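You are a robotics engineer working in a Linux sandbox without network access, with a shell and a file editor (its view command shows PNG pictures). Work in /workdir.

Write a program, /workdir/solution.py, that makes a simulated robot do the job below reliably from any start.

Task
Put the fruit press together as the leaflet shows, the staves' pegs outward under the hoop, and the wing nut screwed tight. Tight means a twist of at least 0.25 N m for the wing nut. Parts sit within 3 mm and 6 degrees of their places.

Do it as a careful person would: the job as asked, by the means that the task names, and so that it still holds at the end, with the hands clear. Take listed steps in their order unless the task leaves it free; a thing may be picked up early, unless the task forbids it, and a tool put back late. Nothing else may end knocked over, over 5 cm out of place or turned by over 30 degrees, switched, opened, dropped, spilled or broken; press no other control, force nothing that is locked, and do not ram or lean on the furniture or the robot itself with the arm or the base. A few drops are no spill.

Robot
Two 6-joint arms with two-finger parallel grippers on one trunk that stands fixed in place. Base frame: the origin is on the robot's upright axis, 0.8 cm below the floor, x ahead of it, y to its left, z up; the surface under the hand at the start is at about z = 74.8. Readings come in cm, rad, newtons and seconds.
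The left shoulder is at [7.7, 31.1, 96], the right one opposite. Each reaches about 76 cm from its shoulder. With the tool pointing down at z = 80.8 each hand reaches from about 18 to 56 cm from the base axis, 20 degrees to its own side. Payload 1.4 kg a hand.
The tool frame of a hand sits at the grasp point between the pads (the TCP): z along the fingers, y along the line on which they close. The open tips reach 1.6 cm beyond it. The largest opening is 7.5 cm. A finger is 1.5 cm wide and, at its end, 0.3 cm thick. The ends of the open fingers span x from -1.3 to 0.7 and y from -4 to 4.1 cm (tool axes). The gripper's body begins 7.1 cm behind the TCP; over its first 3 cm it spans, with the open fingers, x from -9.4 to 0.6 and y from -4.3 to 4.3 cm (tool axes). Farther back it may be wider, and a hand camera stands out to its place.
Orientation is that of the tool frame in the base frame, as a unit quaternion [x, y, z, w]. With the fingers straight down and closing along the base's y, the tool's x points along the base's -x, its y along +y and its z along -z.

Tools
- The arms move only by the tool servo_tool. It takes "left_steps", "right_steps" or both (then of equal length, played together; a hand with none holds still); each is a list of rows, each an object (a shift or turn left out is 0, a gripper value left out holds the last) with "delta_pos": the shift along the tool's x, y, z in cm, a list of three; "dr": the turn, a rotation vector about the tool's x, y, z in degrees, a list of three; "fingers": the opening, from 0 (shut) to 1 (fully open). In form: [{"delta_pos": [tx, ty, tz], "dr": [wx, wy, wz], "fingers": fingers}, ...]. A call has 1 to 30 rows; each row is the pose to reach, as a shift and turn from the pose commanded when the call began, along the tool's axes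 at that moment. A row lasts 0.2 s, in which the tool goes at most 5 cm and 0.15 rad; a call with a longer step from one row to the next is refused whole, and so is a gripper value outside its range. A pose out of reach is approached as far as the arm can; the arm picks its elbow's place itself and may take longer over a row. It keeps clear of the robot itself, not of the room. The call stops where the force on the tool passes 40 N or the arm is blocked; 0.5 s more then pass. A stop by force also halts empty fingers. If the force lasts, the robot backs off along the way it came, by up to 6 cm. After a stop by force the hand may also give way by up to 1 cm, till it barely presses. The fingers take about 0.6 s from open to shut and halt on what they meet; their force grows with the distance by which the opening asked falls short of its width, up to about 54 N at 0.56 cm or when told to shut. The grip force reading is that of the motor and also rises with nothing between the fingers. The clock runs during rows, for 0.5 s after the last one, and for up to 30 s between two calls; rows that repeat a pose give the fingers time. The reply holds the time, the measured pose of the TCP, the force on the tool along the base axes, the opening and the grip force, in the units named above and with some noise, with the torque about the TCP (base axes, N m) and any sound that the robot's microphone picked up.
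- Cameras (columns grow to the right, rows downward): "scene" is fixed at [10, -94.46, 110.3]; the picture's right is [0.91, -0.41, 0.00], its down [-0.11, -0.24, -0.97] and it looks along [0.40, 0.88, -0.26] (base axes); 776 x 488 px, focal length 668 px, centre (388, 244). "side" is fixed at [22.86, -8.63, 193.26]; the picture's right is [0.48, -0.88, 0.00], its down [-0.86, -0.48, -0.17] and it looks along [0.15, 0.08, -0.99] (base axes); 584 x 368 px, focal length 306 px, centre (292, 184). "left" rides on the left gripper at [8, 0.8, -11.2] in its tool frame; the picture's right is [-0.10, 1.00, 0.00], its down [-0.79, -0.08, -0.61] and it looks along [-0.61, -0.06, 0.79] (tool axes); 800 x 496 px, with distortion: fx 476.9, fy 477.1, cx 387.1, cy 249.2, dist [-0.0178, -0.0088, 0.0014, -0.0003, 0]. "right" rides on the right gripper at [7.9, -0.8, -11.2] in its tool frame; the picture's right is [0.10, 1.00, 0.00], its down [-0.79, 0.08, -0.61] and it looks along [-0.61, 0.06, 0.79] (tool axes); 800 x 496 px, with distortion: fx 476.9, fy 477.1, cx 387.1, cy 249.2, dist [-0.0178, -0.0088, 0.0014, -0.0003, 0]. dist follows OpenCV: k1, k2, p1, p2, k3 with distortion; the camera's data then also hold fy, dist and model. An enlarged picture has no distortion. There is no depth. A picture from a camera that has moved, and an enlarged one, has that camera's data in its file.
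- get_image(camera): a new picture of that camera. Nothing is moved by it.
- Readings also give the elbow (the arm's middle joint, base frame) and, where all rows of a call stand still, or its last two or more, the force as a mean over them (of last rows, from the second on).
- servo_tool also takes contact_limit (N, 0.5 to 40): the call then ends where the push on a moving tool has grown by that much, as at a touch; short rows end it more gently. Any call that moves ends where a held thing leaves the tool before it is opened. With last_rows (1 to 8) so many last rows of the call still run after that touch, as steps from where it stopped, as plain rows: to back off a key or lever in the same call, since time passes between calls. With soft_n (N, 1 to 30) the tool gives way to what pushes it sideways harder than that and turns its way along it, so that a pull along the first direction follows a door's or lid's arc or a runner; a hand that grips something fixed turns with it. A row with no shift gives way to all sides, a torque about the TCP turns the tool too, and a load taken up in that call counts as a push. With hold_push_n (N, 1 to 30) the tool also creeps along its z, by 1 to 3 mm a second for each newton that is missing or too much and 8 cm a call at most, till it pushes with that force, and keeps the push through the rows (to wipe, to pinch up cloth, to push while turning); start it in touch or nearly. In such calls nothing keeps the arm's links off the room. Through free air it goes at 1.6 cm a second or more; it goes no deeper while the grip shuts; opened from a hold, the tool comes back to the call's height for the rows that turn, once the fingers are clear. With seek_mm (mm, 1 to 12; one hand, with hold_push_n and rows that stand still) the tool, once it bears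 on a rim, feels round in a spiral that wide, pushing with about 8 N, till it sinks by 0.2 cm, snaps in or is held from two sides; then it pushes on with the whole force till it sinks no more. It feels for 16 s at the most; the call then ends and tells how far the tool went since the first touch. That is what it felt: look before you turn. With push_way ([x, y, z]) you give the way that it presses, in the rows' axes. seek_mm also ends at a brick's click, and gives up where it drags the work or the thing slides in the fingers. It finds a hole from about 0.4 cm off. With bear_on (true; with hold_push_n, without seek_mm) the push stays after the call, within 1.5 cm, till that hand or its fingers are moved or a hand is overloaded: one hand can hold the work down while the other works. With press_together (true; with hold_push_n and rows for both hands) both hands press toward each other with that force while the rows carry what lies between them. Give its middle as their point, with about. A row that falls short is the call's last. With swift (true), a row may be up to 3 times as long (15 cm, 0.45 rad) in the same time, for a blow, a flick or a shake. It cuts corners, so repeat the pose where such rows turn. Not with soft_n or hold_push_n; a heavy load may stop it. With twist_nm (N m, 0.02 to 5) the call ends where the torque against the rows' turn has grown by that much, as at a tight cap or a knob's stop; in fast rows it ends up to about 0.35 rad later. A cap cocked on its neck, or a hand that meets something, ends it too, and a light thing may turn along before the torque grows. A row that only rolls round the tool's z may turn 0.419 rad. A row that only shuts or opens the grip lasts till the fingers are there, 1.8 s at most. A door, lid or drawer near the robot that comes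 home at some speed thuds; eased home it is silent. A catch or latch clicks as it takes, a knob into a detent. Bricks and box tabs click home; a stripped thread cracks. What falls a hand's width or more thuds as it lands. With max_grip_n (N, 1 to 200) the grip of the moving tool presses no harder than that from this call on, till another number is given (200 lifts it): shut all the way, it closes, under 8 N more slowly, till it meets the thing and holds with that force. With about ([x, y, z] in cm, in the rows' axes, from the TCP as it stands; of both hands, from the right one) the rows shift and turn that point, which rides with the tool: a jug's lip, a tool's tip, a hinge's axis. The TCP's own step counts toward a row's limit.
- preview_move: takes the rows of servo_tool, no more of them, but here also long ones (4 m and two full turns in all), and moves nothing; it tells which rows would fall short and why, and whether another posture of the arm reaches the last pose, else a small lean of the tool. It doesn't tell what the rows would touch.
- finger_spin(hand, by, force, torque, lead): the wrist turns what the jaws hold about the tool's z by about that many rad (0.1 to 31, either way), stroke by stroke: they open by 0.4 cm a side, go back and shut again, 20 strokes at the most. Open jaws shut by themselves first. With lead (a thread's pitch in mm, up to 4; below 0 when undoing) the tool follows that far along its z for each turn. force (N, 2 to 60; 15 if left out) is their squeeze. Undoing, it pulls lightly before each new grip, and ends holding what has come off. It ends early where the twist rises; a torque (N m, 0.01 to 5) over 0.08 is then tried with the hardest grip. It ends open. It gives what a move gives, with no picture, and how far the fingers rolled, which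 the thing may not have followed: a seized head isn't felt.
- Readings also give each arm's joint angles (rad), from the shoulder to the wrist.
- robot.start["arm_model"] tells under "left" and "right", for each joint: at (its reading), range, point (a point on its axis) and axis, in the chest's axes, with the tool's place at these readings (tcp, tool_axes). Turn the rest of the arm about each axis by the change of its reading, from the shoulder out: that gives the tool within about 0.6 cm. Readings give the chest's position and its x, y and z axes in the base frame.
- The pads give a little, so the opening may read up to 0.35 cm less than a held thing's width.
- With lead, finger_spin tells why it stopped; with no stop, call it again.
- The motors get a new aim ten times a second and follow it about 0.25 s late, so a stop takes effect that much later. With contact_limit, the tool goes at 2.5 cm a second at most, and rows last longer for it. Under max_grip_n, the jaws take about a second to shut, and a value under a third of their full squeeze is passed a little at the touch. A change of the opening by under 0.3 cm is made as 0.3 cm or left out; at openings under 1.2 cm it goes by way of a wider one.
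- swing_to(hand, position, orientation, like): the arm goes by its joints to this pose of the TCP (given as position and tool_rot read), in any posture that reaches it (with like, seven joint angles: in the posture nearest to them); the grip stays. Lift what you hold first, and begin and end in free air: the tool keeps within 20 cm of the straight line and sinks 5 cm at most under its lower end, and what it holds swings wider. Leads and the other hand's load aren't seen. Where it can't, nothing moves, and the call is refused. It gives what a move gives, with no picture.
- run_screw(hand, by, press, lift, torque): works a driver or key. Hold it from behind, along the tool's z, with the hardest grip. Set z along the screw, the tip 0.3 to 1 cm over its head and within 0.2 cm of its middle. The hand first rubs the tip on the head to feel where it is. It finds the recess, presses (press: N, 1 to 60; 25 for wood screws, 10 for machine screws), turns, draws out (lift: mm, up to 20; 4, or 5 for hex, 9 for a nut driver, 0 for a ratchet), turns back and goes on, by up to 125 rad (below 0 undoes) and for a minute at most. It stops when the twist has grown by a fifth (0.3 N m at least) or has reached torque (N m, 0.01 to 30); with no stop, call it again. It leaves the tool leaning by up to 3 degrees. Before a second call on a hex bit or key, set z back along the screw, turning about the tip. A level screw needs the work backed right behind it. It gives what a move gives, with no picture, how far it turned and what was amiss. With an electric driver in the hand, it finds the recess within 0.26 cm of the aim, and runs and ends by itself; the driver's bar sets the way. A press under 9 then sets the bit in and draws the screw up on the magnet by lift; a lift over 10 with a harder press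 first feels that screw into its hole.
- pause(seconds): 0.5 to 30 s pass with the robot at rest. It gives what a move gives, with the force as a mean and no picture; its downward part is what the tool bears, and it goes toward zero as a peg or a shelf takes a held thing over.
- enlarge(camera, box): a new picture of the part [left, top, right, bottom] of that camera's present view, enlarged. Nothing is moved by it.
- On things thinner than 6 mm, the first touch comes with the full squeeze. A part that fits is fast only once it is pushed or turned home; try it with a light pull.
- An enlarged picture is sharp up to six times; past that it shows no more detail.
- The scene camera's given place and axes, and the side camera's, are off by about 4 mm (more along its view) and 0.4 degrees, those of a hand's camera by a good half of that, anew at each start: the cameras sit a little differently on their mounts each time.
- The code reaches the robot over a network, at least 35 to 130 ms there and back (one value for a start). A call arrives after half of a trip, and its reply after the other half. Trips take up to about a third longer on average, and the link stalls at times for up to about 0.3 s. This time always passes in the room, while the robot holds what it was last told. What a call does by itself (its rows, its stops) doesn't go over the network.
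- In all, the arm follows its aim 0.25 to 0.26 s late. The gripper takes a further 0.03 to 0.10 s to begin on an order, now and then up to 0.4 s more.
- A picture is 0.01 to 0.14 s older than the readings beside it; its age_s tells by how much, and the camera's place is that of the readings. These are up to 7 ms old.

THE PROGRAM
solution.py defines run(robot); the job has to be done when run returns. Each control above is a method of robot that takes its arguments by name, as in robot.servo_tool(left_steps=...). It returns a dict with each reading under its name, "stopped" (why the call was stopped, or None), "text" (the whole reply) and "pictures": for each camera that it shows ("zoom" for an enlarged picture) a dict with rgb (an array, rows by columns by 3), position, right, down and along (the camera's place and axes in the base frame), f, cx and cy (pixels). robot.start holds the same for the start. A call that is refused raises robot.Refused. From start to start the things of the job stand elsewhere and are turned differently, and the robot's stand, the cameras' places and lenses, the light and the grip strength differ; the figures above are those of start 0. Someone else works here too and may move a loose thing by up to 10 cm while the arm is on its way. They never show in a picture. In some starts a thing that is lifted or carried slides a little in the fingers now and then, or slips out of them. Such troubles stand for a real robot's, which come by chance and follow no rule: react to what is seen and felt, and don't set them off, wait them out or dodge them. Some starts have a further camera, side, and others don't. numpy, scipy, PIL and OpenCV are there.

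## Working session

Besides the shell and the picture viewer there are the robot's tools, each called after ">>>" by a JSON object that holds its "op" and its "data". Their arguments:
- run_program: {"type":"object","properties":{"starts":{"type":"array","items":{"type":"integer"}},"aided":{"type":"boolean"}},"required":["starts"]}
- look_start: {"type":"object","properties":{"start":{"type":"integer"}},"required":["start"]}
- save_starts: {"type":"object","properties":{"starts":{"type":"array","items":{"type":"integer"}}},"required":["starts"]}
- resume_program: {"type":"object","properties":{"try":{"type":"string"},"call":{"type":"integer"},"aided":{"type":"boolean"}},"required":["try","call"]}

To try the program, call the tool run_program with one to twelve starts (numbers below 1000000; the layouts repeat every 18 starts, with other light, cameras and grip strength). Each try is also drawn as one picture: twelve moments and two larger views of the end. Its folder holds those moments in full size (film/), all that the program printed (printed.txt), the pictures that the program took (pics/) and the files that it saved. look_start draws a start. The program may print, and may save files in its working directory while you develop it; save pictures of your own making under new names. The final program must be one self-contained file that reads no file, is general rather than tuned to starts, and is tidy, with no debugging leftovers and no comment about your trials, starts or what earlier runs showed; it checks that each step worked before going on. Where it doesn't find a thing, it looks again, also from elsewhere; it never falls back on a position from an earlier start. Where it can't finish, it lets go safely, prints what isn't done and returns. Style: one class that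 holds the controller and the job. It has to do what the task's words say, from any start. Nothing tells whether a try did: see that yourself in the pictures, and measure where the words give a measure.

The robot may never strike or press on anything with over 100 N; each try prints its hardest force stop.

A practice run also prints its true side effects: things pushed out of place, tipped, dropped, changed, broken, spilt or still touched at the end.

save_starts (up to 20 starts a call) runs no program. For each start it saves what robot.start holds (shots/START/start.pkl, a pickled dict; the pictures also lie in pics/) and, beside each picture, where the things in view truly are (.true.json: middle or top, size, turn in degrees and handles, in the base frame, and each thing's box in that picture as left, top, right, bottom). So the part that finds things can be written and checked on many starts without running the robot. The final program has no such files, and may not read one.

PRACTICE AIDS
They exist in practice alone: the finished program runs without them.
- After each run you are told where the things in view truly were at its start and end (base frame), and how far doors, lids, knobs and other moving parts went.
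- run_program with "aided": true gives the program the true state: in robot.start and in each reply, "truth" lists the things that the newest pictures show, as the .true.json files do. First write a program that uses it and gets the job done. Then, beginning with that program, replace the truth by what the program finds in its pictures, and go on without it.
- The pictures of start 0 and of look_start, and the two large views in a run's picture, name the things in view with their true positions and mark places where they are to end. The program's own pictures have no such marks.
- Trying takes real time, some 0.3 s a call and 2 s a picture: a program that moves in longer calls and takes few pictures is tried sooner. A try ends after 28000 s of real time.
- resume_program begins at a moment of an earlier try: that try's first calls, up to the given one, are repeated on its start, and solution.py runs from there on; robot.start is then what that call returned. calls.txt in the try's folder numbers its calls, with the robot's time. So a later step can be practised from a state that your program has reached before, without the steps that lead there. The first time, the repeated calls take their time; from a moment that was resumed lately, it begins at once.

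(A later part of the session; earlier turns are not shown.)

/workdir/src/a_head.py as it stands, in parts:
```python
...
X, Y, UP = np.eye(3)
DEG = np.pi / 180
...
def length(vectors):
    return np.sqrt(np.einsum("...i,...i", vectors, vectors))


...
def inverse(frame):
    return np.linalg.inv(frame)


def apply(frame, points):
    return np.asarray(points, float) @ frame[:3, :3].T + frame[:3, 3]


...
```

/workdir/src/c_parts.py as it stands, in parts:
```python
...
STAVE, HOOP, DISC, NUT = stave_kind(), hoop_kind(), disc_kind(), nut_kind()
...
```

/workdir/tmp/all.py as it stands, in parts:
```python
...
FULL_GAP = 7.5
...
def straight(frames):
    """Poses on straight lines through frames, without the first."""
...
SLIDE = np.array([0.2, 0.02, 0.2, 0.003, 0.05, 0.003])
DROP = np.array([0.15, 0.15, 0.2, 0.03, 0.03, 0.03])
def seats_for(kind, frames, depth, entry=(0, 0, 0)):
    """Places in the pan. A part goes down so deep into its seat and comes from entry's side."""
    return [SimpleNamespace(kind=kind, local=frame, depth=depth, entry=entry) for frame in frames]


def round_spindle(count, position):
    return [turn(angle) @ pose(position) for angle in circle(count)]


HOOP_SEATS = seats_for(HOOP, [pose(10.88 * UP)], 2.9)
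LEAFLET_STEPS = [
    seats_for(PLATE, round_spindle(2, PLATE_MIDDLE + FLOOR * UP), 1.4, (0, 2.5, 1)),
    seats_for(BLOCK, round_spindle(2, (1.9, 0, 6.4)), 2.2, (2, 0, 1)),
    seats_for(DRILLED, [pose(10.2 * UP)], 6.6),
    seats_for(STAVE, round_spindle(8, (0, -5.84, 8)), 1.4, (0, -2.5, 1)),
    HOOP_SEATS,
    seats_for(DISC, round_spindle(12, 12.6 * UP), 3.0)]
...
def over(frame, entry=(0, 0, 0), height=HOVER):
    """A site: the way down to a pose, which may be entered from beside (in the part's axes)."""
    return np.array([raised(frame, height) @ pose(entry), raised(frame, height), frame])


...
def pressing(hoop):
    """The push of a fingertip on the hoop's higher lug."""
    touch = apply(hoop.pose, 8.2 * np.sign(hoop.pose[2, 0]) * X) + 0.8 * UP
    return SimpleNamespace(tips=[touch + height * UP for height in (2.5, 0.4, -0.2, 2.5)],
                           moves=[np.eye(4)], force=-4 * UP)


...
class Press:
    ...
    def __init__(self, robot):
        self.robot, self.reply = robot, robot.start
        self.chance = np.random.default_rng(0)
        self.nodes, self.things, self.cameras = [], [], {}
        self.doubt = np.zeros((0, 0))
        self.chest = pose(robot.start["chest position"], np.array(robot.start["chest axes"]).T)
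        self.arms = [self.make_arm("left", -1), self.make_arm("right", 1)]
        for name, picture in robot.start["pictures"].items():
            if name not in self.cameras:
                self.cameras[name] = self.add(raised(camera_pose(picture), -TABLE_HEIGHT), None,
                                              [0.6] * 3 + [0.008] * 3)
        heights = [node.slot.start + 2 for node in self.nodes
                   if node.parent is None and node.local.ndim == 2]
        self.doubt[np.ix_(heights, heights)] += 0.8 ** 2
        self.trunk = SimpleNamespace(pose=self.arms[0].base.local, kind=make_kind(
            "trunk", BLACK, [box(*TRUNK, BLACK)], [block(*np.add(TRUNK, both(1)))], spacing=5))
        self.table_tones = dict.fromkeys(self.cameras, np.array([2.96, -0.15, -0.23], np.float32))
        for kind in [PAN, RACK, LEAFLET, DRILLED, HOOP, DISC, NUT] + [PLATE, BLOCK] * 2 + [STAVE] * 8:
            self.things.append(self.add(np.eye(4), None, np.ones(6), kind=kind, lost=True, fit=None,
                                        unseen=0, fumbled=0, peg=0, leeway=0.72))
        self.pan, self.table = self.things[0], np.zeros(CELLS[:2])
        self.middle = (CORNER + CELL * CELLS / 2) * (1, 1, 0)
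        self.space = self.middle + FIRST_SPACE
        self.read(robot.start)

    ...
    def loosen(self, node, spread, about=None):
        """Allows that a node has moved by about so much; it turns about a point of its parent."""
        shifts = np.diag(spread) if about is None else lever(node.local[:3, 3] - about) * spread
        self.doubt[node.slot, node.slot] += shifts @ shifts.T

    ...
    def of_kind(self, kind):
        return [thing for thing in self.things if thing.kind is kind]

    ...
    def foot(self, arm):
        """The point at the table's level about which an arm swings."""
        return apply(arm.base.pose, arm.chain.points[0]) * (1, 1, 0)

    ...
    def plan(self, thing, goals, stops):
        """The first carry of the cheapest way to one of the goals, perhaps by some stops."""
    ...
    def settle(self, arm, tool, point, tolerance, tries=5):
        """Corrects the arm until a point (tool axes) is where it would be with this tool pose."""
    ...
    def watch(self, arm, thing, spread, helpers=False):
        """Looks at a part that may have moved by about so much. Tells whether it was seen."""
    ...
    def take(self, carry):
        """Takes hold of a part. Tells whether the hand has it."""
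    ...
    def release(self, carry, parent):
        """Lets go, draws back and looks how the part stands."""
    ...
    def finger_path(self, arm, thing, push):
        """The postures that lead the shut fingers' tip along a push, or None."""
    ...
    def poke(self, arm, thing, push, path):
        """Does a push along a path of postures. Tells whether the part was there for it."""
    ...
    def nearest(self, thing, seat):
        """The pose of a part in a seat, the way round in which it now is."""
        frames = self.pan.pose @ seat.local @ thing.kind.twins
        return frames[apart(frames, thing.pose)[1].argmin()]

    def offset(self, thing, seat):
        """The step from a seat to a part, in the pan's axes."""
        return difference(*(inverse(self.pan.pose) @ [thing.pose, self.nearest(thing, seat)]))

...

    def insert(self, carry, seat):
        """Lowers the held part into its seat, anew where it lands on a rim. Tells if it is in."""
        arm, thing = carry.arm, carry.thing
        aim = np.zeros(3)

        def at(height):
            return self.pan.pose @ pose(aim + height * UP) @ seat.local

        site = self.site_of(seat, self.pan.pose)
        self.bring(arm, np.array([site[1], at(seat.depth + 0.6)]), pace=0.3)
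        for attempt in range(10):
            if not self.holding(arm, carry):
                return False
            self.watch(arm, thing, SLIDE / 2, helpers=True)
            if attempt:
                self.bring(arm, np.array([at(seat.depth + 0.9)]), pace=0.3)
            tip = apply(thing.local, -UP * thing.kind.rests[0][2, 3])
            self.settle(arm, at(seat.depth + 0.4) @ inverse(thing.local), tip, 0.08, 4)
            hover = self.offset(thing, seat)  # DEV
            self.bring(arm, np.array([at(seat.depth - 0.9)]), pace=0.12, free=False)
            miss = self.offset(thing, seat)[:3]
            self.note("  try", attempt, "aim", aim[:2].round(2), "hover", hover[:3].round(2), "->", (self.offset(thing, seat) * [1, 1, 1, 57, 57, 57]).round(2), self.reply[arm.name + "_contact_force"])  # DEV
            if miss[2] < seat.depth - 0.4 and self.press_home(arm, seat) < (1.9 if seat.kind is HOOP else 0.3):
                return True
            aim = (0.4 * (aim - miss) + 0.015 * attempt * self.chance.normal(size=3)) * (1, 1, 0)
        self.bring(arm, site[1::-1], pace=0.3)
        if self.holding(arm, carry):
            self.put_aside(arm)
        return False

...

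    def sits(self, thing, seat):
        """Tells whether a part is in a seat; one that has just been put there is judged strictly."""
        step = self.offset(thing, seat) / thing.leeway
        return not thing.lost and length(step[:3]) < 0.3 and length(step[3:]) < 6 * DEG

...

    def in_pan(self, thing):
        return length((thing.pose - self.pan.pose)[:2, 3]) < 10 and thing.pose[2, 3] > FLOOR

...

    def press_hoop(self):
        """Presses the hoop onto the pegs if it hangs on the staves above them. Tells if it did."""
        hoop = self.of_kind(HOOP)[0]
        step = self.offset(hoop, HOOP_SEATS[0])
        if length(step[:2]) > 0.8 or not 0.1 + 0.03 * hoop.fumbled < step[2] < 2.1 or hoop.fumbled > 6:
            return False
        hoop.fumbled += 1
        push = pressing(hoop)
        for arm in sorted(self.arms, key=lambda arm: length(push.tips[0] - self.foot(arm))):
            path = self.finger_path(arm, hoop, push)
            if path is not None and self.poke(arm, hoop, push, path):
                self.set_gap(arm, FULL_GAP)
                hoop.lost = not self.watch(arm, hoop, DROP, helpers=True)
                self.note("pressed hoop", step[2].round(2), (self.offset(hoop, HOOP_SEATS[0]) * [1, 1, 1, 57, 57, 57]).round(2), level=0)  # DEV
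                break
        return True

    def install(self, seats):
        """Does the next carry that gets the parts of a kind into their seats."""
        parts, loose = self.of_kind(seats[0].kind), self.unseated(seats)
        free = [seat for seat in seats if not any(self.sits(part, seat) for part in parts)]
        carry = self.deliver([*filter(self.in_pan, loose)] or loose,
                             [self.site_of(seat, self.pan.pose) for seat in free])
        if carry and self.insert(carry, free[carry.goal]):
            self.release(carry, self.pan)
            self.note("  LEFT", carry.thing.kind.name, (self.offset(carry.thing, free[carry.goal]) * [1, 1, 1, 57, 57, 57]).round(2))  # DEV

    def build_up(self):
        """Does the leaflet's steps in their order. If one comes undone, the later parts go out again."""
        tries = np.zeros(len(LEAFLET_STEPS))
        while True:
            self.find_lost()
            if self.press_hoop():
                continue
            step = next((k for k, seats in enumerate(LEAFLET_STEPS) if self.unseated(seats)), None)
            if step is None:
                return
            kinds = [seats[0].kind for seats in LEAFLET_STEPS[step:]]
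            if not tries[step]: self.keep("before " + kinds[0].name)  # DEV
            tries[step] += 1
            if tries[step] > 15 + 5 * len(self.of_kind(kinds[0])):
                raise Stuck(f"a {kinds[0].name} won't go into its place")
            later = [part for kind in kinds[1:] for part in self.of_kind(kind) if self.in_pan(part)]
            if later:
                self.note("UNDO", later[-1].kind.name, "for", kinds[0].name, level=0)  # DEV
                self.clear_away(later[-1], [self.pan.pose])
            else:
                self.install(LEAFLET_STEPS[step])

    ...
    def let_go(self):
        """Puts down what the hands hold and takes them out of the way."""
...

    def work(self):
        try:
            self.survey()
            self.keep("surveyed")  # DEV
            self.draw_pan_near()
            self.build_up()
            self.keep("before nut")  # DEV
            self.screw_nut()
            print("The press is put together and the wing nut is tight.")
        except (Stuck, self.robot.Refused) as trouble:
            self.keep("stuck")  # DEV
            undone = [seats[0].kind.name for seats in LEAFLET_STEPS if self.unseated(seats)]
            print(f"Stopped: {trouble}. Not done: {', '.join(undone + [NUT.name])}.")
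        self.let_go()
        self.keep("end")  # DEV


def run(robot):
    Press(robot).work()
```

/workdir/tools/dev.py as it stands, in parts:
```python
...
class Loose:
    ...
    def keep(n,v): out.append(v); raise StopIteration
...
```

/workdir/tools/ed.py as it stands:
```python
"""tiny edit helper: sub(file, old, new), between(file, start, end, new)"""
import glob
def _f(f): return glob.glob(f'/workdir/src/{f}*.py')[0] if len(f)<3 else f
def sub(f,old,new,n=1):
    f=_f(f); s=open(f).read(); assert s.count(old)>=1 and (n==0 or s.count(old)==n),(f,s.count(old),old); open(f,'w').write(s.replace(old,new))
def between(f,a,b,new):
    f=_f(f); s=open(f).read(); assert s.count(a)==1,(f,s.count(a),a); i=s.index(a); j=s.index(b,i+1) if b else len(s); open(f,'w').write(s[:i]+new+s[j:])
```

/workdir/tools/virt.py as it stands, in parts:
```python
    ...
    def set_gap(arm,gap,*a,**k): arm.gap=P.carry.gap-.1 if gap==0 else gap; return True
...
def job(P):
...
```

```bash
cd /workdir && cat > tmp/e.py <<'E'
from ed import *
sub('j',"    def insert(self, carry, seat):",'''    def centre_hoop(self, arm):
        """Shifts the held hoop on the pegs until it lets the staves stand straight."""
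        hoop, seat = arm.load, HOOP_SEATS[0]
        for _ in range(4):
            for stave in self.of_kind(STAVE):
                self.loosen(stave, [0, 0, 0, 0.02, 0.02, 0], apply(stave.local, -4.5 * UP))
            self.watch(arm, hoop, SLIDE / 2, helpers=True)
            self.note("  centre", (self.offset(hoop, seat) * [1, 1, 1, 57, 57, 57]).round(2), self.reply[arm.name + "_contact_force"])  # DEV
            if length(self.offset(hoop, seat)[:2]) < 0.12:
                break
            self.settle(arm, self.nearest(hoop, seat) @ inverse(hoop.local), hoop.local[:3, 3], 0.08, 3)

    def insert(self, carry, seat):''')
sub('j',"""(1.9 if seat.kind is HOOP else 0.3):
                return True
""","""(1.9 if seat.kind is HOOP else 0.3):
                if seat.kind is HOOP:
                    self.centre_hoop(arm)
                return True
""")
between('k',"    def press_hoop(self):","    def install(self",'''    def mend_hoop(self):
        """Rights a hoop that is on the staves but off their middle or above the pegs. Tells if so."""
        hoop, seat = self.of_kind(HOOP)[0], HOOP_SEATS[0]
        *aside, height = self.offset(hoop, seat)[:3]
        if length(aside) > 1.2 or not -0.5 < height < 2.1 or hoop.mended > 8:
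            return False
        if self.unseated(STAVE_SEATS, 3):
            return False
        if length(aside) > 0.2:
            carry = self.plan(hoop, [over(self.nearest(hoop, seat))], [])
            if np.isfinite(carry.cost) and self.take(carry):
                self.centre_hoop(carry.arm)
                self.release(carry, self.pan)
        elif height > 0.1 + 0.02 * hoop.mended:
            self.press_down(hoop)
        else:
            return False
        self.note("mended hoop", np.round([*aside, height], 2), (self.offset(hoop, seat) * [1, 1, 1, 57, 57, 57]).round(2), level=0)  # DEV
        hoop.mended += 1
        return True

    def press_down(self, hoop):
        """Presses on the hoop's higher lug with a fingertip."""
        push = pressing(hoop)
        for arm in sorted(self.arms, key=lambda arm: length(push.tips[0] - self.foot(arm))):
            path = self.finger_path(arm, hoop, push)
            if path is not None and self.poke(arm, hoop, push, path):
                self.set_gap(arm, FULL_GAP)
                hoop.lost = not self.watch(arm, hoop, DROP, helpers=True)
                return

''')
sub('f',"unseen=0, fumbled=0, peg=0,","unseen=0, fumbled=0, mended=0, peg=0,")
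between('k',"    def sits(self","    def in_pan(",'''    def sits(self, thing, seat, lenience=1):
        """Tells whether a part is in a seat; one that has just been put there is judged strictly."""
        step = self.offset(thing, seat) / thing.leeway / lenience
        return not thing.lost and length(step[:3]) < 0.3 and length(step[3:]) < 6 * DEG

    def unseated(self, seats, lenience=1):
        return [part for part in self.of_kind(seats[0].kind)
                if not any(self.sits(part, seat, lenience) for seat in seats)]

''')
sub('k',"if self.press_hoop():","if self.mend_hoop():")
sub('k',"""            self.release(carry, self.pan)
            self.note("  LEFT\"""","""            self.release(carry, self.pan)
            carry.thing.mended = 0
            self.note("  LEFT\"""")
sub('e',"HOOP_SEATS = seats_for(HOOP","STAVE_SEATS = seats_for(STAVE, round_spindle(8, (0, -5.84, 8)), 1.4, (0, -2.5, 1))\nHOOP_SEATS = seats_for(HOOP")
sub('e',"    seats_for(STAVE, round_spindle(8, (0, -5.84, 8)), 1.4, (0, -2.5, 1)),\n","    STAVE_SEATS,\n")
between('k',"    def work(self):",None,'''    def work(self):
        """Does the job. Where it gets stuck, it looks afresh for the parts in question and goes on."""
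        stages = [self.survey, self.draw_pan_near, self.build_up, self.screw_nut]
        for _ in range(3):
            try:
                while stages:
                    stages[0]()
                    self.keep("after " + stages[0].__name__)  # DEV
                    del stages[0]
            except (Stuck, self.robot.Refused) as trouble:
                self.keep("stuck")  # DEV
                print(f"Held up: {trouble}.")
            self.let_go()
            undone = [parts for parts in map(self.unseated, LEAFLET_STEPS) if parts]
            if not stages or any(arm.load for arm in self.arms):
                break
            for part in (undone + [self.of_kind(NUT)])[0]:
                part.lost = True
        names = [parts[0].kind.name for parts in undone] + [NUT.name] * bool(stages)
        print(f"Not done: {', '.join(names)}." if names else "The press is put together and tight.")
        self.keep("end")  # DEV

''')
E
./py tmp/e.py; sed -n 1,60p src/a_head.py; cat exp/r1.py; cat tools/virt.py; cat exp/t_virt.py
```

```text
"""Assembles the fruit press as its leaflet shows.

Lengths are in cm and angles in rad. Poses are 4 x 4 matrices in the base frame, lifted so that
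the table top is at z = 0. The parts are known by their shapes, whose edges are fitted to the
pictures; one Kalman filter keeps track of the parts, the cameras and the errors of the arms.
"""
import itertools
from types import SimpleNamespace

import cv2
import numpy as np
from scipy import ndimage
from scipy.spatial import ConvexHull
from scipy.spatial.transform import Rotation

X, Y, UP = np.eye(3)
DEG = np.pi / 180


# ---------------------------------------------------------------- poses

def length(vectors):
    return np.sqrt(np.einsum("...i,...i", vectors, vectors))


def unit(vectors):
    vectors = np.asarray(vectors, float)
    return vectors / (length(vectors)[..., None] + 1e-12)


def crossing(vector):
    """The matrix that takes the cross product with a vector."""
    x, y, z = vector
    return np.array([[0, -z, y], [z, 0, -x], [-y, x, 0]])


def rot(vector):
    return cv2.Rodrigues(np.array(vector, float))[0]


def rotvec(matrix):
    return Rotation.from_matrix(matrix).as_rotvec()


def pose(position=(0, 0, 0), rotation=np.eye(3)):
    result = np.eye(4)
    result[:3, :3], result[:3, 3] = rotation, position
    return result


def turn(angle, axis=UP):
    return pose(rotation=rot(np.multiply(axis, angle)))


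def facing(position, z, y):
    """The pose with this z axis whose y axis is nearest to y."""
    x = unit(np.cross(y, z))
    return pose(position, np.c_[x, np.cross(unit(z), x), unit(z)])


def resumed(P):
    if P.extra:
        c,seat=P.extra
        if P.insert(c,seat): P.release(c,P.pan); P.note('LEFT',(P.offset(c.thing,seat)*[1,1,1,57,57,57]).round(2),level=0)
    for seats in LEAFLET_STEPS:
        P.keep("before " + seats[0].kind.name); P.install(seats)
    P.keep('before nut')
"""a kinematic stand-in for the robot"""
from dev import *
def virtual(P):
    e=SPOTS[0,P.table[cell_of(P.middle)[0]]>-1,1]; P.space=P.middle+FIRST_SPACE; P.space[0,1:]=min(P.space[0,1],*e),-.4; P.space[1,1]=max(P.space[1,1],*e); P.moves=0; P.out=[]
    for a in P.arms: a.kind.blocks=HAND_BLOCKS
    for t in P.things: t.peg=1; t.unseen=0; t.leeway=.72
    def follow(arm,path,gap=None,**k):
        if gap is not None: arm.gap=gap
        path=np.vstack([arm.joints,path]); fine=along(path,np.linspace(0,len(path)-1,max(30,len(path))))
        s=slack(arm.chain,fine).min()
        if s<0.0: P.out.append('SLACK%.2f(%s)'%(s,sys._getframe(1).f_code.co_name+'<'+sys._getframe(2).f_code.co_name))
        o=P.other(arm); sp=P.space; P.space=sp+[[-99],[99]]; c=P.clearance(arm,fine,arm.gap,[o]+o.links).min(); P.space=sp
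        if c<1.5: P.note('CLOSE',c,arm.name,P.tools(arm,path[-1])[:3,3].round(),path[-1].round(1),o.pose[:3,3].round(),o.joints.round(1),level=0)
        if c<1.5: P.out.append('OTHER%.1f(%s)'%(c,sys._getframe(1).f_code.co_name+'<'+sys._getframe(2).f_code.co_name))
        arm.joints=arm.command=path[-1]; P.refresh(); P.moves+=1; return True
    P.follow=follow
    take=P.take
    def _take(c):
        P.carry=c; r=take(c); P.out.append('%s%s%s'%(c.arm.name[0].upper(),c.thing.kind.name[:2],'%d'%c.cost if r else '!FAIL')); return r
    P.take=_take
    def set_gap(arm,gap,*a,**k): arm.gap=P.carry.gap-.1 if gap==0 else gap; return True
    P.set_gap=set_gap; P.relax=lambda a:None; P.watch=lambda *a,**k:True
    route=P.route
    def _route(arm,goal):
        r=route(arm,goal)
        if r is None: o=P.other(arm); P.note('NOROUTE',arm.name,P.room(arm,np.array([arm.joints,goal])),P.tools(arm,goal)[:3,3].round(),goal.round(1),o.pose[:3,3].round(),o.joints.round(1),level=0); P.out.append('NOROUTE(%s)'%sys._getframe(2).f_code.co_name)
        return r
    P.route=_route
    release=P.release
    def _release(c,parent):
        P.bring(c.arm,raised(c.thing.pose,.33)[None]); release(c,parent)
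    P.release=_release
    def drag(c,place):
        P.bring(c.arm,pose(place,P.pan.pose[:3,:3])[None]); P.attach(P.pan,None,P.pan.pose,SHIFT); c.arm.load=None; c.arm.gap=4
        P.follow(c.arm, P.line(c.arm, raised(c.arm.pose, HOVER))); P.out.append('pan@%d,%d'%tuple(place[:2]))
    P.drag=drag
    def again(t): t.lost=False; P.out.append('NUDGED')
    P.find_again=again
    return P
def fixed(f):
    P,views=found(f); L=int(f.split('start')[1])
    if L!=49:
        for t,s in zip(P.of_kind(STAVE),[t for t in true_things(P,L) if t.kind is STAVE]): t.local=s.pose; t.lost=False
    P.refresh(); return virtual(P)
def job(P):
    P.draw_pan_near()
    P.build_up()
    nut=P.of_kind(NUT)[0]
    for _ in range(5):
        c=P.deliver([nut],[P.site_of(s,P.pan.pose) for s in NUT_SEATS])
        if c: break
    P.insert(c,NUT_SEATS[c.goal]); P.bring(c.arm,P.on_spindle(nut,[.4,.8])); P.release(c,P.pan)
    for _ in range(3):
        c=P.next_stroke(nut); P.take(c); P.out[-1]+='/%.1f'%c.angle; P.bring(c.arm,P.on_spindle(nut,np.linspace(0,c.angle,14),-.33)); P.release(c,P.pan)

def pool():
    f='/workdir/tmp/pool.pkl'
    if not os.path.exists(f):
        D={}
        for p in sorted(glob.glob('/workdir/tmp/fd_*.pkl')):
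            P=fixed(p.split('fd_')[1][:-4]); o=origin(P)
            for t in P.known():
                gap=min(distance_to(u.kind.blocks,apply(inverse(u.pose)@t.pose,t.kind.outline)).min() for u in P.known() if u is not t)
                D.setdefault(t.kind.name,[]).append((*(t.pose[:2,3]-o),gap,P.table[cell_of(t.pose[:3,3])[:2]]))
        pickle.dump(D,open(f,'wb'))
    return pickle.load(open(f,'rb'))
def origin(P): return np.array([SPOTS[P.table[:,cell_of(P.middle)[1]]>0,0,0].min(),P.pan.pose[1,3]])
def scrambled(seed):
    F=sorted(glob.glob('/workdir/tmp/fd_*.pkl')); P=fixed(F[seed%len(F)].split('fd_')[1][:-4]); D=pool(); r=np.random.default_rng(seed); o=origin(P)
    parts=[t for t in P.things if t.kind.mass]
    for t in parts: t.lost=True
    P.pan.local=P.pan.local@turn(r.choice([0,1,2,3])*np.pi/2+r.uniform(-.3,.3)); P.refresh()
    for t in parts:
        for k in range(3000):
            d=D[t.kind.name]; xy=o+d[r.integers(len(d))][:2]+r.uniform(-3,3,2)*(1+k/500)
            t.local=pose((*xy,0))@turn(r.uniform(0,7))@t.kind.rests[0]; P.locate(t)
            gap=min(distance_to(u.kind.blocks,apply(inverse(u.pose)@t.pose,t.kind.outline)).min() for u in P.known())
            if gap>np.percentile([x[2] for x in d],10) and P.table[cell_of(t.pose[:3,3])[:2]]>max(2,min(x[3] for x in d)) and xy[0]>21 and length(t.pose[:3,3]-P.foot(P.nearer_arm(t.pose)))<69: break
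        t.lost=False
    return P
from virt import *
import traceback
VERB[0]=int(os.environ.get('V',-1))
for f in sys.argv[1:]:
    P=scrambled(int(f)) if f.isdigit() else fixed(f); t=time.time(); p0=P.pan.pose[:2,3].round()
    try: job(P)
    except Stuck as e: P.out.append('STUCK '+str(e))
    except Exception: traceback.print_exc()
    print('S'+f if f.isdigit() else 'L%d'%(int(f.split('start')[1])%18),p0,'%ds'%(time.time()-t),' '.join(P.out),flush=True)
```

```bash
cd /workdir && cat > tmp/e.py <<'E'
from ed import *
sub('k',"if length(aside) > 0.2:","if length(aside) > 0.17 + 0.01 * hoop.mended:")
sub('k',"elif height > 0.1 + 0.02 * hoop.mended:","elif height > 0.1 + 0.02 * hoop.mended or not self.sits(hoop, seat):")
sub('tools/virt.py',"t.leeway=.72","t.leeway=.72; t.mended=0")
E
./py tmp/e.py; cat > exp/r2.py <<'E'
def resumed(P):
    for t in P.things: t.mended=getattr(t,'mended',0)
    P.survey=P.draw_pan_near=lambda:None
    P.work()
E
./res 030_start96 530 exp/r2.py
```

```text
2493 lines
```

>>> {"op": "resume_program", "data": {"try": "030_start96", "call": 530}}

```text
start 96: the program ran to its end; ended at 1334 s after 319 calls; force stops 0; side effects: none; picture: runs/031_start96/film.png
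truly, at the start (base frame, cm): press pan middle [35.0, -1.5, 80.9], turned -17.0 degrees; oak stave middle [24.1, 22.1, 78.4], turned 81.0 degrees; oak stave middle [38.3, 46.0, 78.4], turned -40.0 degrees; oak stave middle [57.5, 4.0, 78.4], turned -78.0 degrees; oak stave middle [27.3, 32.5, 78.4], turned -51.0 degrees; oak stave middle [53.6, 20.1, 78.4], turned 132.0 degrees; oak stave middle [52.1, 11.2, 78.4], turned 118.0 degrees; oak stave middle [60.0, 14.9, 78.4], turned 46.0 degrees; oak stave middle [45.8, 18.7, 78.4], turned -130.0 degrees; steel hoop middle [56.6, 37.8, 74.2], turned -99.0 degrees; half plate middle [56.1, -7.0, 75.2], turned 39.0 degrees; beech block middle [31.7, -19.3, 75.4], turned 59.0 degrees; half plate middle [33.5, -35.5, 75.2], turned -61.0 degrees; beech block middle [51.3, -17.9, 75.4], turned -130.0 degrees; drilled block middle [47.0, -42.5, 75.2], turned -33.0 degrees; iron disc middle [60.3, -18.8, 74.0], turned 169.0 degrees
truly, at the end (base frame, cm): press pan middle [33.1, -1.1, 80.9], turned -15.0 degrees; oak stave middle [38.9, 3.2, 81.4], turned 119.0 degrees; oak stave middle [28.0, -3.0, 81.4], turned -61.0 degrees; oak stave middle [30.4, 5.6, 81.4], turned -151.0 degrees; oak stave middle [31.8, -5.9, 81.4], turned -15.0 degrees; oak stave middle [39.5, -1.5, 81.4], turned 76.0 degrees; oak stave middle [35.1, 6.2, 81.4], turned 164.0 degrees; oak stave middle [27.4, 1.8, 81.4], turned -106.0 degrees; oak stave middle [36.6, -5.3, 81.4], turned 30.0 degrees; steel hoop middle [33.3, 0.1, 84.3], turned -16.0 degrees; half plate middle [32.8, -2.4, 78.2], turned 164.0 degrees; beech block middle [35.3, -0.4, 79.8], turned 164.0 degrees; half plate middle [34.0, 2.6, 78.2], turned -15.0 degrees; beech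 block middle [31.6, 0.6, 79.8], turned -16.0 degrees; drilled block middle [33.4, 0.1, 83.6], turned -16.0 degrees; iron disc middle [33.4, 0.2, 86.0], turned 156.0 degrees
resumed [array([-0.01, -0.02,  0.02]), array([ 0.  ,  0.01, -0.02])]
[995|645|41] STOPPED stopped in row 5 (right hand): the torque grew by the amount asked; the commanded pose is now the measured one [] [ 0.92  0.57  1.41  1.17  1.55 -1.54]
[1147|740|65] STOPPED stopped in row 5 (right hand): the torque grew by the amount asked; the commanded pose is now the measured one [] [ 0.92  0.65  1.31  1.2   1.56 -1.12]
[1317|836|89] STOPPED stopped in row 8 (right hand): the torque grew by the amount asked; the commanded pose is now the measured one [] [0.76 0.67 1.28 1.18 1.57 0.73]
[1328|847|92] nut [-0.02  0.02 14.7   0.26  0.26 38.45] True
The press is put together and tight.
[1333|849|92] END real 1930 cpu 19
```

```bash
cd /workdir && ./lg 031_start96 170 | grep -v "in hand\|tighten" | head -60
```

```text
[827|530|0] CHECKPOINT after <lambda> 530
[827|530|0] CHECKPOINT after <lambda> 530
[827|530|0] CHECKPOINT before hoop 530
[827|530|0] plan hoop 8.9 [('l', [56.0, 38.0], 10, 1.4), ('l', [34.0, 0.0], 10, 1.4)]
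[833|533|1]   refit hoop 0.58 0.59 [-0.  -0.1 -0.   0.4  0.4 -0.1]
[842|539|2]   refit hoop 0.58 0.45 [-0.  -0.1 -0.   0.3  0.2 -0.2]
[858|550|6]   try 0 aim [0. 0.] hover [-0.08  0.02  3.41] -> [-0.15 -0.    2.21 -0.05  0.33  0.04] [0.8, -0.2, 2.3]
[860|551|6]   down 0 [-0.05 -0.01  0.39  0.2   0.02 -0.06] [-1.6, 0.3, 2.9]
[862|552|6]   down 3 [-0.08  0.08 -0.14  0.27  0.37 -0.06] [0.3, -0.4, 6.1]
[862|555|9]   centre [-0.13 -0.02  0.06  0.16  0.29 -0.29] [0.3, -0.4, 6.1]
[867|561|12]   centre [-0.15  0.01  0.05  0.1   0.09 -0.06] [4.6, -5.1, 2.6]
[873|567|15]   centre [-0.07 -0.03  0.07  0.13  0.39 -0.11] [5.4, -4.4, -1.6]
[878|573|18]   LEFT hoop [-0.13 -0.03  0.02  0.13 -0.04 -0.5 ]
[878|573|18] CHECKPOINT before disc 573
[878|573|18] plan disc 7.4 [('r', [60.0, -19.0], 20, 5.4), ('r', [34.0, 0.0], 20, 5.4)]
[912|592|24]   try 0 aim [0. 0.] hover [-0.02  0.05  3.38] -> [-0.07  0.05  1.98 -0.05  0.02 -0.01] [0.2, 1.1, 0.7]
[914|593|24]   down 0 [-0.08  0.01 -0.04 -0.11  0.11  0.08] [0.2, 0.4, 3.7]
[918|599|27]   LEFT disc [-0.08  0.02  0.01 -0.02  0.06 -0.03]
[918|599|27] CHECKPOINT after build_up 599
[918|599|27] nut [ 38.58 -24.69   1.45   0.57  -0.01 -41.3 ] False
[918|599|27] plan wing nut 7.8 [('r', [64.0, -34.0], 30, 2.8), ('r', [34.0, 0.0], 30, 2.8)]
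[946|615|33]   try 0 aim [0. 0.] hover [-0.06 -0.02  1.07] -> [-0.01 -0.04 -0.04 -0.45  0.2  -0.18] [0.7, -0.1, 3.8]
[947|616|33]   down 0 [-0.01 -0.03 -0.04 -0.39  0.1  -0.1 ] [0.2, -1.4, 5.4]
[951|617|33]   stroke 0.8 [-0.08 -0.04 15.69 -0.08 -0.02 14.88] J6 0.42 [-3.1, -4.2, 0.2] [-0.25, 0.14, 0.11] 2.65
[956|623|36] nut [-0.01 -0.01 15.75 -0.12  0.15 14.84] False
[975|632|37]   stroke 3.14 [   0.09    0.05   15.73    0.63    0.16 -163.43] J6 1.09 [5.5, 3.6, 0.5] [0.27, -0.02, 0.1] 2.65
[980|638|40] nut [  -0.01    0.01   15.65   -0.36    0.97 -162.98] False
[995|645|41] STOPPED stopped in row 5 (right hand): the torque grew by the amount asked; the commanded pose is now the measured one [] [ 0.92  0.57  1.41  1.17  1.55 -1.5
[995|645|41]   stroke 3.14 [  0.07   0.02  15.61   0.19   0.29 176.18] J6 -1.54 [1.0, 2.8, 3.3] [0.52, -0.51, -0.07] 2.65
[1016|665|44] nut [  0.     0.01  15.63  -0.45  -0.03 164.29] False
[1016|665|44] swing right
[1030|672|45]   stroke 3.14 [  0.03   0.08  15.66   0.32  -0.51 -14.46] J6 1.61 [5.1, 5.0, 1.0] [-0.3, -0.16, 0.04] 2.65
[1034|678|48] nut [ -0.     0.02  15.55   0.55  -0.17 -14.14] False
[1054|685|49]   stroke 3.14 [  0.11   0.05  15.58  -1.12  -0.37 165.65] J6 1.59 [3.8, 4.9, 0.9] [-0.46, -0.27, 0.08] 2.65
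[1058|691|52] nut [ -0.     0.02  15.46  -0.27  -0.69 165.01] False
[1077|698|53]   stroke 3.14 [  0.06   0.05  15.51   0.38  -0.83 -14.02] J6 1.61 [5.1, 5.5, 1.3] [-0.41, -0.03, 0.08] 2.65
[1082|704|56] nut [ -0.     0.02  15.37   0.58  -0.18 -13.6 ] False
[1104|713|57]   stroke 3.14 [  0.11   0.05  15.39  -1.    -0.23 166.02] J6 1.59 [3.6, 3.8, 0.6] [-0.23, -0.34, 0.1] 2.65
[1109|719|60] nut [ -0.01   0.02  15.28  -0.22  -0.6  166.14] False
[1128|727|61]   stroke 3.14 [  0.09   0.06  15.36   0.22  -1.07 -12.67] J6 1.59 [6.4, 7.8, 2.0] [-0.67, 0.51, 0.15] 2.65
[1133|733|64] nut [  0.     0.02  15.2    0.63  -0.2  -12.25] False
[1147|740|65] STOPPED stopped in row 5 (right hand): the torque grew by the amount asked; the commanded pose is now the measured one [] [ 0.92  0.65  1.31  1.2   1.56 -1.
[1147|740|65]   stroke 3.14 [  0.08  -0.02  15.15  -0.45  -0.28 -26.99] J6 -1.12 [2.8, 3.6, 3.3] [0.39, -0.56, -0.1] 2.65
[1169|760|68] nut [  0.01   0.01  15.18  -0.15  -0.2  -37.23] False
[1169|760|68] swing right
[1184|767|69]   stroke 2.9 [ -0.08   0.18  15.2   -0.52  -0.61 155.99] J6 1.77 [6.3, 5.9, 0.3] [-0.68, 0.29, 0.11] 2.65
[1189|773|72] nut [ -0.     0.02  15.1   -0.27  -0.98 156.17] False
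[1207|780|73]   stroke 3.1 [ -0.09   0.12  15.15   0.58  -0.79 -20.71] J6 1.73 [6.0, 5.9, 0.9] [-0.65, 0.3, 0.08] 2.65
[1211|786|76] nut [ -0.01   0.03  15.01   0.76  -0.2  -20.76] False
[1230|793|77]   stroke 3.14 [ -0.04   0.09  15.04  -1.02  -0.71 159.21] J6 1.71 [4.8, 3.6, 0.4] [-0.11, -0.21, 0.07] 2.65
[1234|799|80] nut [ -0.     0.03  14.92  -0.36  -1.04 159.39] False
[1252|806|81]   stroke 3.14 [ -0.04   0.13  14.97   0.19  -1.1  -19.41] J6 1.71 [5.2, 4.9, 1.3] [-0.49, 0.17, 0.11] 2.65
[1257|812|84] nut [ -0.01   0.03  14.84   0.51  -0.11 -19.33] False
[1285|821|85]   stroke 3.14 [  0.02   0.11  14.87  -1.41  -0.28 160.74] J6 1.69 [5.2, 4.3, 0.9] [-0.21, -0.16, 0.11] 2.65
[1290|827|88] nut [ -0.     0.02  14.75  -0.29  -1.04 160.99] False
[1317|836|89] STOPPED stopped in row 8 (right hand): the torque grew by the amount asked; the commanded pose is now the measured one [] [0.76 0.67 1.28 1.18 1.57 0.73]
[1317|836|89]   stroke 3.14 [ 0.15 -0.01 14.77 -0.   -1.24 37.98] J6 0.73 [-1.3, 0.4, -1.4] [-0.54, 0.16, 0.0] 2.65
[1328|847|92] nut [-0.02  0.02 14.7   0.26  0.26 38.45] True
[1328|847|92] CHECKPOINT after screw_nut 847
[1328|847|92] swing right
```

```bash
cd /workdir && ./res
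```

```text
2489 lines
```

>>> {"op": "run_program", "data": {"starts": [99,101,103,104]}}

```text
start 99: the program ran to its end; ended at 1386 s after 882 calls; force stops 0; side effects: none; picture: runs/032_start99/film.png
truly, at the start (base frame, cm): press pan middle [47.6, -7.5, 80.5], turned -82.0 degrees; oak stave middle [27.6, 2.1, 78.0], turned 81.0 degrees; oak stave middle [56.0, 7.6, 78.0], turned -1.0 degrees; oak stave middle [57.5, 18.6, 78.0], turned 90.0 degrees; oak stave middle [47.9, 15.2, 78.0], turned 88.0 degrees; oak stave middle [40.2, 43.4, 78.0], turned -146.0 degrees; oak stave middle [25.0, 36.6, 78.0], turned -161.0 degrees; oak stave middle [26.7, 8.5, 78.0], turned 37.0 degrees; oak stave middle [41.0, 37.8, 78.0], turned -36.0 degrees; steel hoop middle [54.0, 33.9, 73.8], turned 101.0 degrees; half plate middle [31.4, -28.4, 74.9], turned 107.0 degrees; beech block middle [40.1, -30.7, 75.0], turned 170.0 degrees; half plate middle [43.3, -50.5, 74.9], turned -45.0 degrees; beech block middle [29.1, -10.6, 75.0], turned -161.0 degrees; drilled block middle [51.4, -24.3, 74.8], turned 180.0 degrees; iron disc middle [56.9, -33.3, 73.6], turned 15.0 degrees
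truly, at the end (base frame, cm): press pan middle [36.1, -8.0, 80.5], turned -90.0 degrees; oak stave middle [43.6, -8.0, 81.0], turned 91.0 degrees; oak stave middle [32.9, -3.6, 81.0], turned -135.0 degrees; oak stave middle [37.4, -14.4, 81.0], turned 0.0 degrees; oak stave middle [31.1, -8.0, 81.0], turned -90.0 degrees; oak stave middle [37.4, -1.8, 81.1], turned -179.0 degrees; oak stave middle [41.8, -12.4, 81.0], turned 45.0 degrees; oak stave middle [41.8, -3.5, 81.0], turned 136.0 degrees; oak stave middle [33.0, -12.5, 81.0], turned -45.0 degrees; steel hoop middle [37.3, -8.1, 84.0], turned 89.0 degrees; half plate middle [34.9, -7.9, 77.8], turned 90.0 degrees; beech block middle [37.4, -9.9, 79.4], turned 91.0 degrees; half plate middle [40.0, -7.9, 77.8], turned -90.0 degrees; beech block middle [37.4, -6.1, 79.4], turned 90.0 degrees; drilled block middle [37.4, -8.1, 83.2], turned -90.0 degrees; iron disc middle [37.3, -8.0, 85.6], turned 100.0 degrees
[123|65|102]   peg -0.29 4.35 -4.64
[123|65|102]   peg -0.06 2.53 -2.59
[123|65|102] pan [49. -7.] shift [-12.   0.   0.] 43.0 [205.]
[186|84|107] drag [('r', [49.0, -7.0], 50, 1.2), ('r', [37.0, -7.0], 50, 1.2)]
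[217|101|113] pan [38. -8.] shift [0. 0. 0.] 29.0 [29.]
[952|617|296] mended hoop [ 0.37 -0.    0.05] [ 0.18 -0.03  0.05 -0.08  0.27 -0.92]
[969|636|306] mended hoop [ 0.18 -0.03  0.05] [ 0.11 -0.06  0.04 -0.06  0.49 -1.01]
[1056|693|325] STOPPED stopped in row 7 (right hand): the torque grew by the amount asked; the commanded pose is now the measured one [] [0.48 0.55 1.48 1.18 1.53 1.27]
[1371|869|373] STOPPED stopped in row 7 (right hand): the torque grew by the amount asked; the commanded pose is now the measured one [] [0.55 0.68 1.3  1.23 1.53 0.26]
[1381|880|376] nut [ -0.    -0.01  14.69  -0.     0.43 128.76] True
The press is put together and tight.
[1385|882|376] END real 2323 cpu 124

start 101: the program ran to its end; ended at 1463 s after 946 calls; force stops 0; side effects: none; picture: runs/032_start101/film.png
truly, at the start (base frame, cm): press pan middle [47.1, -8.6, 82.1], turned -11.0 degrees; oak stave middle [28.4, 40.1, 79.6], turned 54.0 degrees; oak stave middle [67.3, 4.6, 79.6], turned -93.0 degrees; oak stave middle [31.0, 7.0, 79.6], turned -38.0 degrees; oak stave middle [49.6, 46.0, 79.6], turned -85.0 degrees; oak stave middle [44.0, 42.9, 79.6], turned 109.0 degrees; oak stave middle [27.6, 33.0, 79.6], turned -44.0 degrees; oak stave middle [36.6, 49.0, 79.6], turned 166.0 degrees; oak stave middle [62.4, 0.6, 79.6], turned 122.0 degrees; steel hoop middle [57.3, 26.5, 75.4], turned -179.0 degrees; half plate middle [45.2, -32.2, 76.5], turned 3.0 degrees; beech block middle [70.4, -9.4, 76.6], turned 153.0 degrees; half plate middle [34.1, -36.0, 76.5], turned 91.0 degrees; beech block middle [43.8, -54.6, 76.6], turned -100.0 degrees; drilled block middle [72.6, -25.5, 76.4], turned 89.0 degrees; iron disc middle [66.3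, -44.9, 75.2], turned -149.0 degrees
truly, at the end (base frame, cm): press pan middle [38.6, -9.0, 82.1], turned -18.0 degrees; oak stave middle [33.4, -10.7, 82.6], turned -64.0 degrees; oak stave middle [33.1, -5.9, 82.7], turned -107.0 degrees; oak stave middle [40.9, -1.8, 82.6], turned 163.0 degrees; oak stave middle [36.1, -2.2, 82.6], turned -153.0 degrees; oak stave middle [45.0, -9.8, 82.6], turned 72.0 degrees; oak stave middle [37.1, -13.8, 82.6], turned -17.0 degrees; oak stave middle [44.6, -5.0, 82.6], turned 117.0 degrees; oak stave middle [41.8, -13.4, 82.6], turned 27.0 degrees; steel hoop middle [39.0, -7.9, 85.6], turned 161.0 degrees; half plate middle [39.8, -5.3, 79.4], turned -17.0 degrees; beech block middle [37.0, -7.4, 81.0], turned 162.0 degrees; half plate middle [38.1, -10.2, 79.4], turned 162.0 degrees; beech block middle [40.8, -8.4, 81.0], turned -18.0 degrees; drilled block middle [39.0, -7.7, 84.8], turned -18.0 degrees; iron disc middle [39.1, -7.8, 87.2], turned -117.0 degrees
[116|64|101]   peg 0.01 1.52 -1.51
[116|64|101] pan [47. -7.] shift [-8.  0.  0.] 40.0 [155.]
[155|69|102] drag [('r', [47.0, -7.0], 50, 1.2), ('r', [39.0, -7.0], 50, 1.2)]
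[183|85|108] pan [39. -8.] shift [0. 0. 0.] 29.0 [29.]
[406|245|161] nudge drilled block [ 1.9 -1.5  0.   0.  -0.  -1.3] [ 0.23  1.11  1.48 -0.47  1.74 -1.42]
[427|252|162] LOOK FOR drilled block [ 74. -27.   1.] 0
[438|261|171]   found [ 75.2 -27.3   1.8] [ 0.   -0.01  1.  ] [0.75 0.75]
[1001|657|305] mended hoop [ 0.31 -0.02  0.06] [ 0.09  0.03  0.04 -0.07  0.12 -0.11]
[1105|727|327] STOPPED stopped in row 7 (right hand): the torque grew by the amount asked; the commanded pose is now the measured one [] [0.52 0.54 1.4  1.16 1.6  1.19]
[1166|770|335] STOPPED stopped in row 4 (right hand): the torque grew by the amount asked; the commanded pose is now the measured one [] [ 0.71  0.5   1.46  1.15  1.6  -1.41]
[1449|933|379] STOPPED stopped in row 17 (right hand): the torque grew by the amount asked; the commanded pose is now the measured one [] [0.61 0.65 1.26 1.19 1.6  0.13]
[1459|944|382] nut [ 0.    0.02 14.69  0.1   0.18 70.  ] True
The press is put together and tight.
[1463|946|382] END real 2383 cpu 116

start 103: the program ran to its end; ended at 718 s after 329 calls; force stops 0; side effects: none; picture: runs/032_start103/film.png
truly, at the start (base frame, cm): press pan middle [49.5, 9.2, 80.8], turned -87.0 degrees; oak stave middle [28.6, 31.7, 78.3], turned 177.0 degrees; oak stave middle [46.4, 31.4, 78.3], turned -55.0 degrees; oak stave middle [39.3, 22.6, 78.3], turned -85.0 degrees; oak stave middle [34.4, 9.6, 78.3], turned 28.0 degrees; oak stave middle [56.4, 25.2, 78.3], turned -92.0 degrees; oak stave middle [49.9, 22.9, 78.3], turned -53.0 degrees; oak stave middle [45.3, 48.5, 78.3], turned 75.0 degrees; oak stave middle [27.4, 37.3, 78.3], turned -70.0 degrees; steel hoop middle [64.5, 42.9, 74.1], turned 52.0 degrees; half plate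 middle [34.0, -1.2, 75.1], turned 77.0 degrees; beech block middle [67.1, -9.1, 75.3], turned -147.0 degrees; half plate middle [70.0, -31.3, 75.1], turned -42.0 degrees; beech block middle [37.7, -13.7, 75.3], turned 58.0 degrees; drilled block middle [39.0, -29.4, 75.1], turned -79.0 degrees; iron disc middle [46.5, -17.9, 73.9], turned 5.0 degrees
truly, at the end (base frame, cm): press pan middle [36.1, 3.8, 80.8], turned -75.0 degrees; oak stave middle [28.6, 31.7, 78.3], turned 177.0 degrees; oak stave middle [46.4, 31.4, 78.3], turned -55.0 degrees; oak stave middle [39.3, 22.6, 78.3], turned -85.0 degrees; oak stave middle [31.3, 21.4, 78.3], turned 0.0 degrees; oak stave middle [56.4, 25.2, 78.3], turned -92.0 degrees; oak stave middle [49.9, 22.9, 78.3], turned -53.0 degrees; oak stave middle [45.3, 48.5, 78.3], turned 75.0 degrees; oak stave middle [27.4, 37.3, 78.3], turned -70.0 degrees; steel hoop middle [64.5, 42.9, 74.1], turned 52.0 degrees; half plate middle [39.9, 4.9, 78.1], turned -74.0 degrees; beech block middle [67.1, -9.1, 75.3], turned -147.0 degrees; half plate middle [84.4, -36.0, 75.1], turned 6.0 degrees; beech block middle [37.7, -13.7, 75.3], turned 58.0 degrees; drilled block middle [39.0, -29.4, 75.1], turned -79.0 degrees; iron disc middle [46.5, -17.9, 73.9], turned 5.0 degrees
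[37.0, 3.0], 50, 1.2)]
[255|123|119] pan [38.  4.] shift [0. 0. 0.] 29.0 [29.]
[338|169|133] LOOK FOR half plate [ 70. -32.   0.] 1
[349|177|142]   found [ 77.3 -33.6   0.9] [0.   0.01 1.  ] [0.85 1.39]
[349|177|142] nudge half plate [-0.7 -1.5  0.  -0.  -0.   0.7] [ 0.09  1.35  1.05 -0.25  1.68 -1.55]
[377|185|143] LOOK FOR half plate [ 77. -35.   0.] 0
[386|193|152]   found [ 77.8 -34.6   0.9] [0.   0.01 1.  ] [0.88 1.51]
[386|193|152] nudge half plate [-0.3 -1.6  0.  -0.  -0.   0.7] [ 0.15  1.48  0.86 -0.23  2.01 -1.38]
[416|201|153] LOOK FOR half plate [ 77. -36.   0.] 0
[425|209|162]   found [ 78.6 -35.2   0.8] [0.   0.01 1.  ] [0.87 1.52]
[425|209|162] nudge half plate [ 0.  -1.7  0.  -0.  -0.   0.7] [-0.02  1.31  1.15 -0.28  1.85  1.71]
[454|217|163] LOOK FOR half plate [ 79. -37.   0.] 0
[464|225|172]   found [ 79.3 -35.7   0.9] [0.   0.01 1.  ] [0.85 1.45]
[464|225|172] nudge half plate [ 0.3 -1.6  0.   0.   0.   0.7] [-0.04  1.32  1.11 -0.26  1.84  1.7 ]
[495|234|173] LOOK FOR half plate [ 80. -37.   0.] 0
[505|242|182]   found [ 80.5 -36.3   0.9] [0. 0. 1.] [0.87 1.51]
[505|242|182] nudge half plate [ 0.5  1.6  0.  -0.   0.  -0.7] [-0.22  1.44  0.86 -0.15  1.45  1.44]
[533|250|183] LOOK FOR half plate [ 81. -35.   0.] 0
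[543|258|192]   found [ 81.2 -34.4   0.9] [0.   0.01 1.  ] [0.84 1.44]
[543|258|192] nudge half plate [-0.4 -1.6  0.  -0.  -0.   0.7] [ 0.07  1.52  0.78 -0.26  1.67 -1.57]
[571|267|193] LOOK FOR half plate [ 81. -36.   0.] 0
[581|275|202]   found [ 82.3 -35.2   0.9] [0.   0.01 1.  ] [0.82 1.35]
[581|275|202] nudge half plate [ 0.  -1.7  0.  -0.  -0.   0.7] [-0.02  1.5   0.73 -0.05  1.85  1.71]
[609|283|203] LOOK FOR half plate [ 82. -37.   0.] 0
[620|291|212]   found [ 83.3 -35.8   0.8] [0. 0. 1.] [0.83 1.39]
[620|291|212] nudge half plate [ 0.3 -1.6  0.  -0.  -0.   0.7] [-0.04  1.53  0.76 -0.22  1.86  1.67]
[650|300|213] LOOK FOR half plate [ 84. -37.   0.] 0
[660|308|222]   found [ 84.5 -36.3   0.8] [0. 0. 1.] [0.85 1.46]
Held up: no hand can get the half plate to its place.
[671|309|222] LOOK FOR half plate [ 84. -36.   0.] 0
[681|317|231]   found [ 84.5 -36.3   0.8] [ 0. -0.  1.] [0.87 1.48]
Held up: no hand can get the half plate to its place.
[694|319|231] LOOK FOR half plate [ 84. -36.   0.] 0
[705|327|240]   found [ 84.5 -36.3   0.8] [0. 0. 1.] [0.88 1.51]
Held up: no hand can get the half plate to its place.
Not done: half plate, beech block, drilled block, stave, hoop, disc, wing nut.
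[718|329|240] END real 829 cpu 121

start 104: the program ran to its end; ended at 1638 s after 1015 calls; force stops 0; side effects: none; picture: runs/032_start104/film.png
truly, at the start (base frame, cm): press pan middle [42.1, 5.0, 81.6], turned 100.0 degrees; oak stave middle [33.5, 49.0, 79.1], turned 178.0 degrees; oak stave middle [40.3, 19.3, 79.1], turned 51.0 degrees; oak stave middle [39.3, 50.9, 79.1], turned 63.0 degrees; oak stave middle [24.7, 18.8, 79.1], turned -25.0 degrees; oak stave middle [23.0, 39.0, 79.1], turned -89.0 degrees; oak stave middle [35.6, 35.9, 79.5], turned -83.0 degrees; oak stave middle [58.1, 7.2, 79.1], turned -8.0 degrees; oak stave middle [27.4, 48.6, 79.1], turned -166.0 degrees; steel hoop middle [50.2, 37.2, 74.9], turned 95.0 degrees; half plate middle [34.0, -19.1, 75.9], turned 95.0 degrees; beech block middle [59.2, -24.4, 76.1], turned -12.0 degrees; half plate middle [48.7, -28.7, 75.9], turned -31.0 degrees; beech block middle [55.8, -38.2, 76.1], turned -113.0 degrees; drilled block middle [45.1, -41.4, 75.9], turned 29.0 degrees; iron disc middle [59.6, -12.1, 74.7], turned -99.0 degrees
truly, at the end (base frame, cm): press pan middle [36.1, 1.4, 81.6], turned 101.0 degrees; oak stave middle [41.0, 2.4, 82.1], turned 101.0 degrees; oak stave middle [31.3, -4.0, 82.1], turned -34.0 degrees; oak stave middle [36.0, -5.0, 82.1], turned 11.0 degrees; oak stave middle [40.0, -2.4, 82.1], turned 55.0 degrees; oak stave middle [33.6, 7.4, 82.1], turned -169.0 degrees; oak stave middle [28.6, 0.0, 82.1], turned -79.0 degrees; oak stave middle [29.6, 4.7, 82.1], turned -124.0 degrees; oak stave middle [38.4, 6.4, 82.1], turned 146.0 degrees; steel hoop middle [34.8, 1.3, 85.1], turned -80.0 degrees; half plate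 middle [32.4, 0.6, 78.9], turned 101.0 degrees; beech block middle [35.2, -0.8, 80.5], turned 101.0 degrees; half plate middle [37.2, 1.6, 78.9], turned -79.0 degrees; beech block middle [34.6, 3.1, 80.5], turned -79.0 degrees; drilled block middle [34.7, 1.2, 84.3], turned 101.0 degrees; iron disc middle [34.8, 1.2, 86.7], turned -44.0 degrees
[137|78|119]   peg 0.0 0.0 0.0
[137|78|119] LOOK FOR stave [0. 0. 0.] 0
[287|140|151]   found [35.7 35.8  5.5] [-0.  0.  1.] [0.81 1.41]
[287|140|151] pan [41.  5.] shift [-6. -4.  0.] 31.0 [35.]
[305|145|152] drag [('l', [41.0, 5.0], 50, 1.2), ('l', [35.0, 1.0], 50, 1.2)]
[333|160|158] pan [35.  1.] shift [0. 0. 0.] 24.0 [24.]
[551|308|204] PUT ASIDE half plate
[1277|797|370] STOPPED stopped in row 4 (left hand): the torque grew by the amount asked; the commanded pose is now the measured one [] [0.73 0.59 1.34 1.14 1.59 1.06]
[1314|824|374] STOPPED stopped in row 17 (left hand): the torque grew by the amount asked; the commanded pose is now the measured one [] [ 0.9   0.59  1.34  1.12  1.58 -0.86]
[1401|879|386] STOPPED stopped in row 4 (left hand): the torque grew by the amount asked; the commanded pose is now the measured one [] [0.72 0.48 1.53 1.06 1.59 1.77]
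[1547|959|406] STOPPED stopped in row 19 (left hand): the torque grew by the amount asked; the commanded pose is now the measured one [] [ 0.9   0.59  1.36  1.1   1.58 -0.9 ]
[1622|1002|414] STOPPED stopped in row 20 (left hand): the torque grew by the amount asked; the commanded pose is now the measured one [] [0.72 0.58 1.38 1.1  1.57 1.14]
[1633|1013|417] nut [ -0.03   0.02  14.71  -0.08  -0.64 123.86] True
The press is put together and tight.
[1637|1015|417] END real 2677 cpu 123
```

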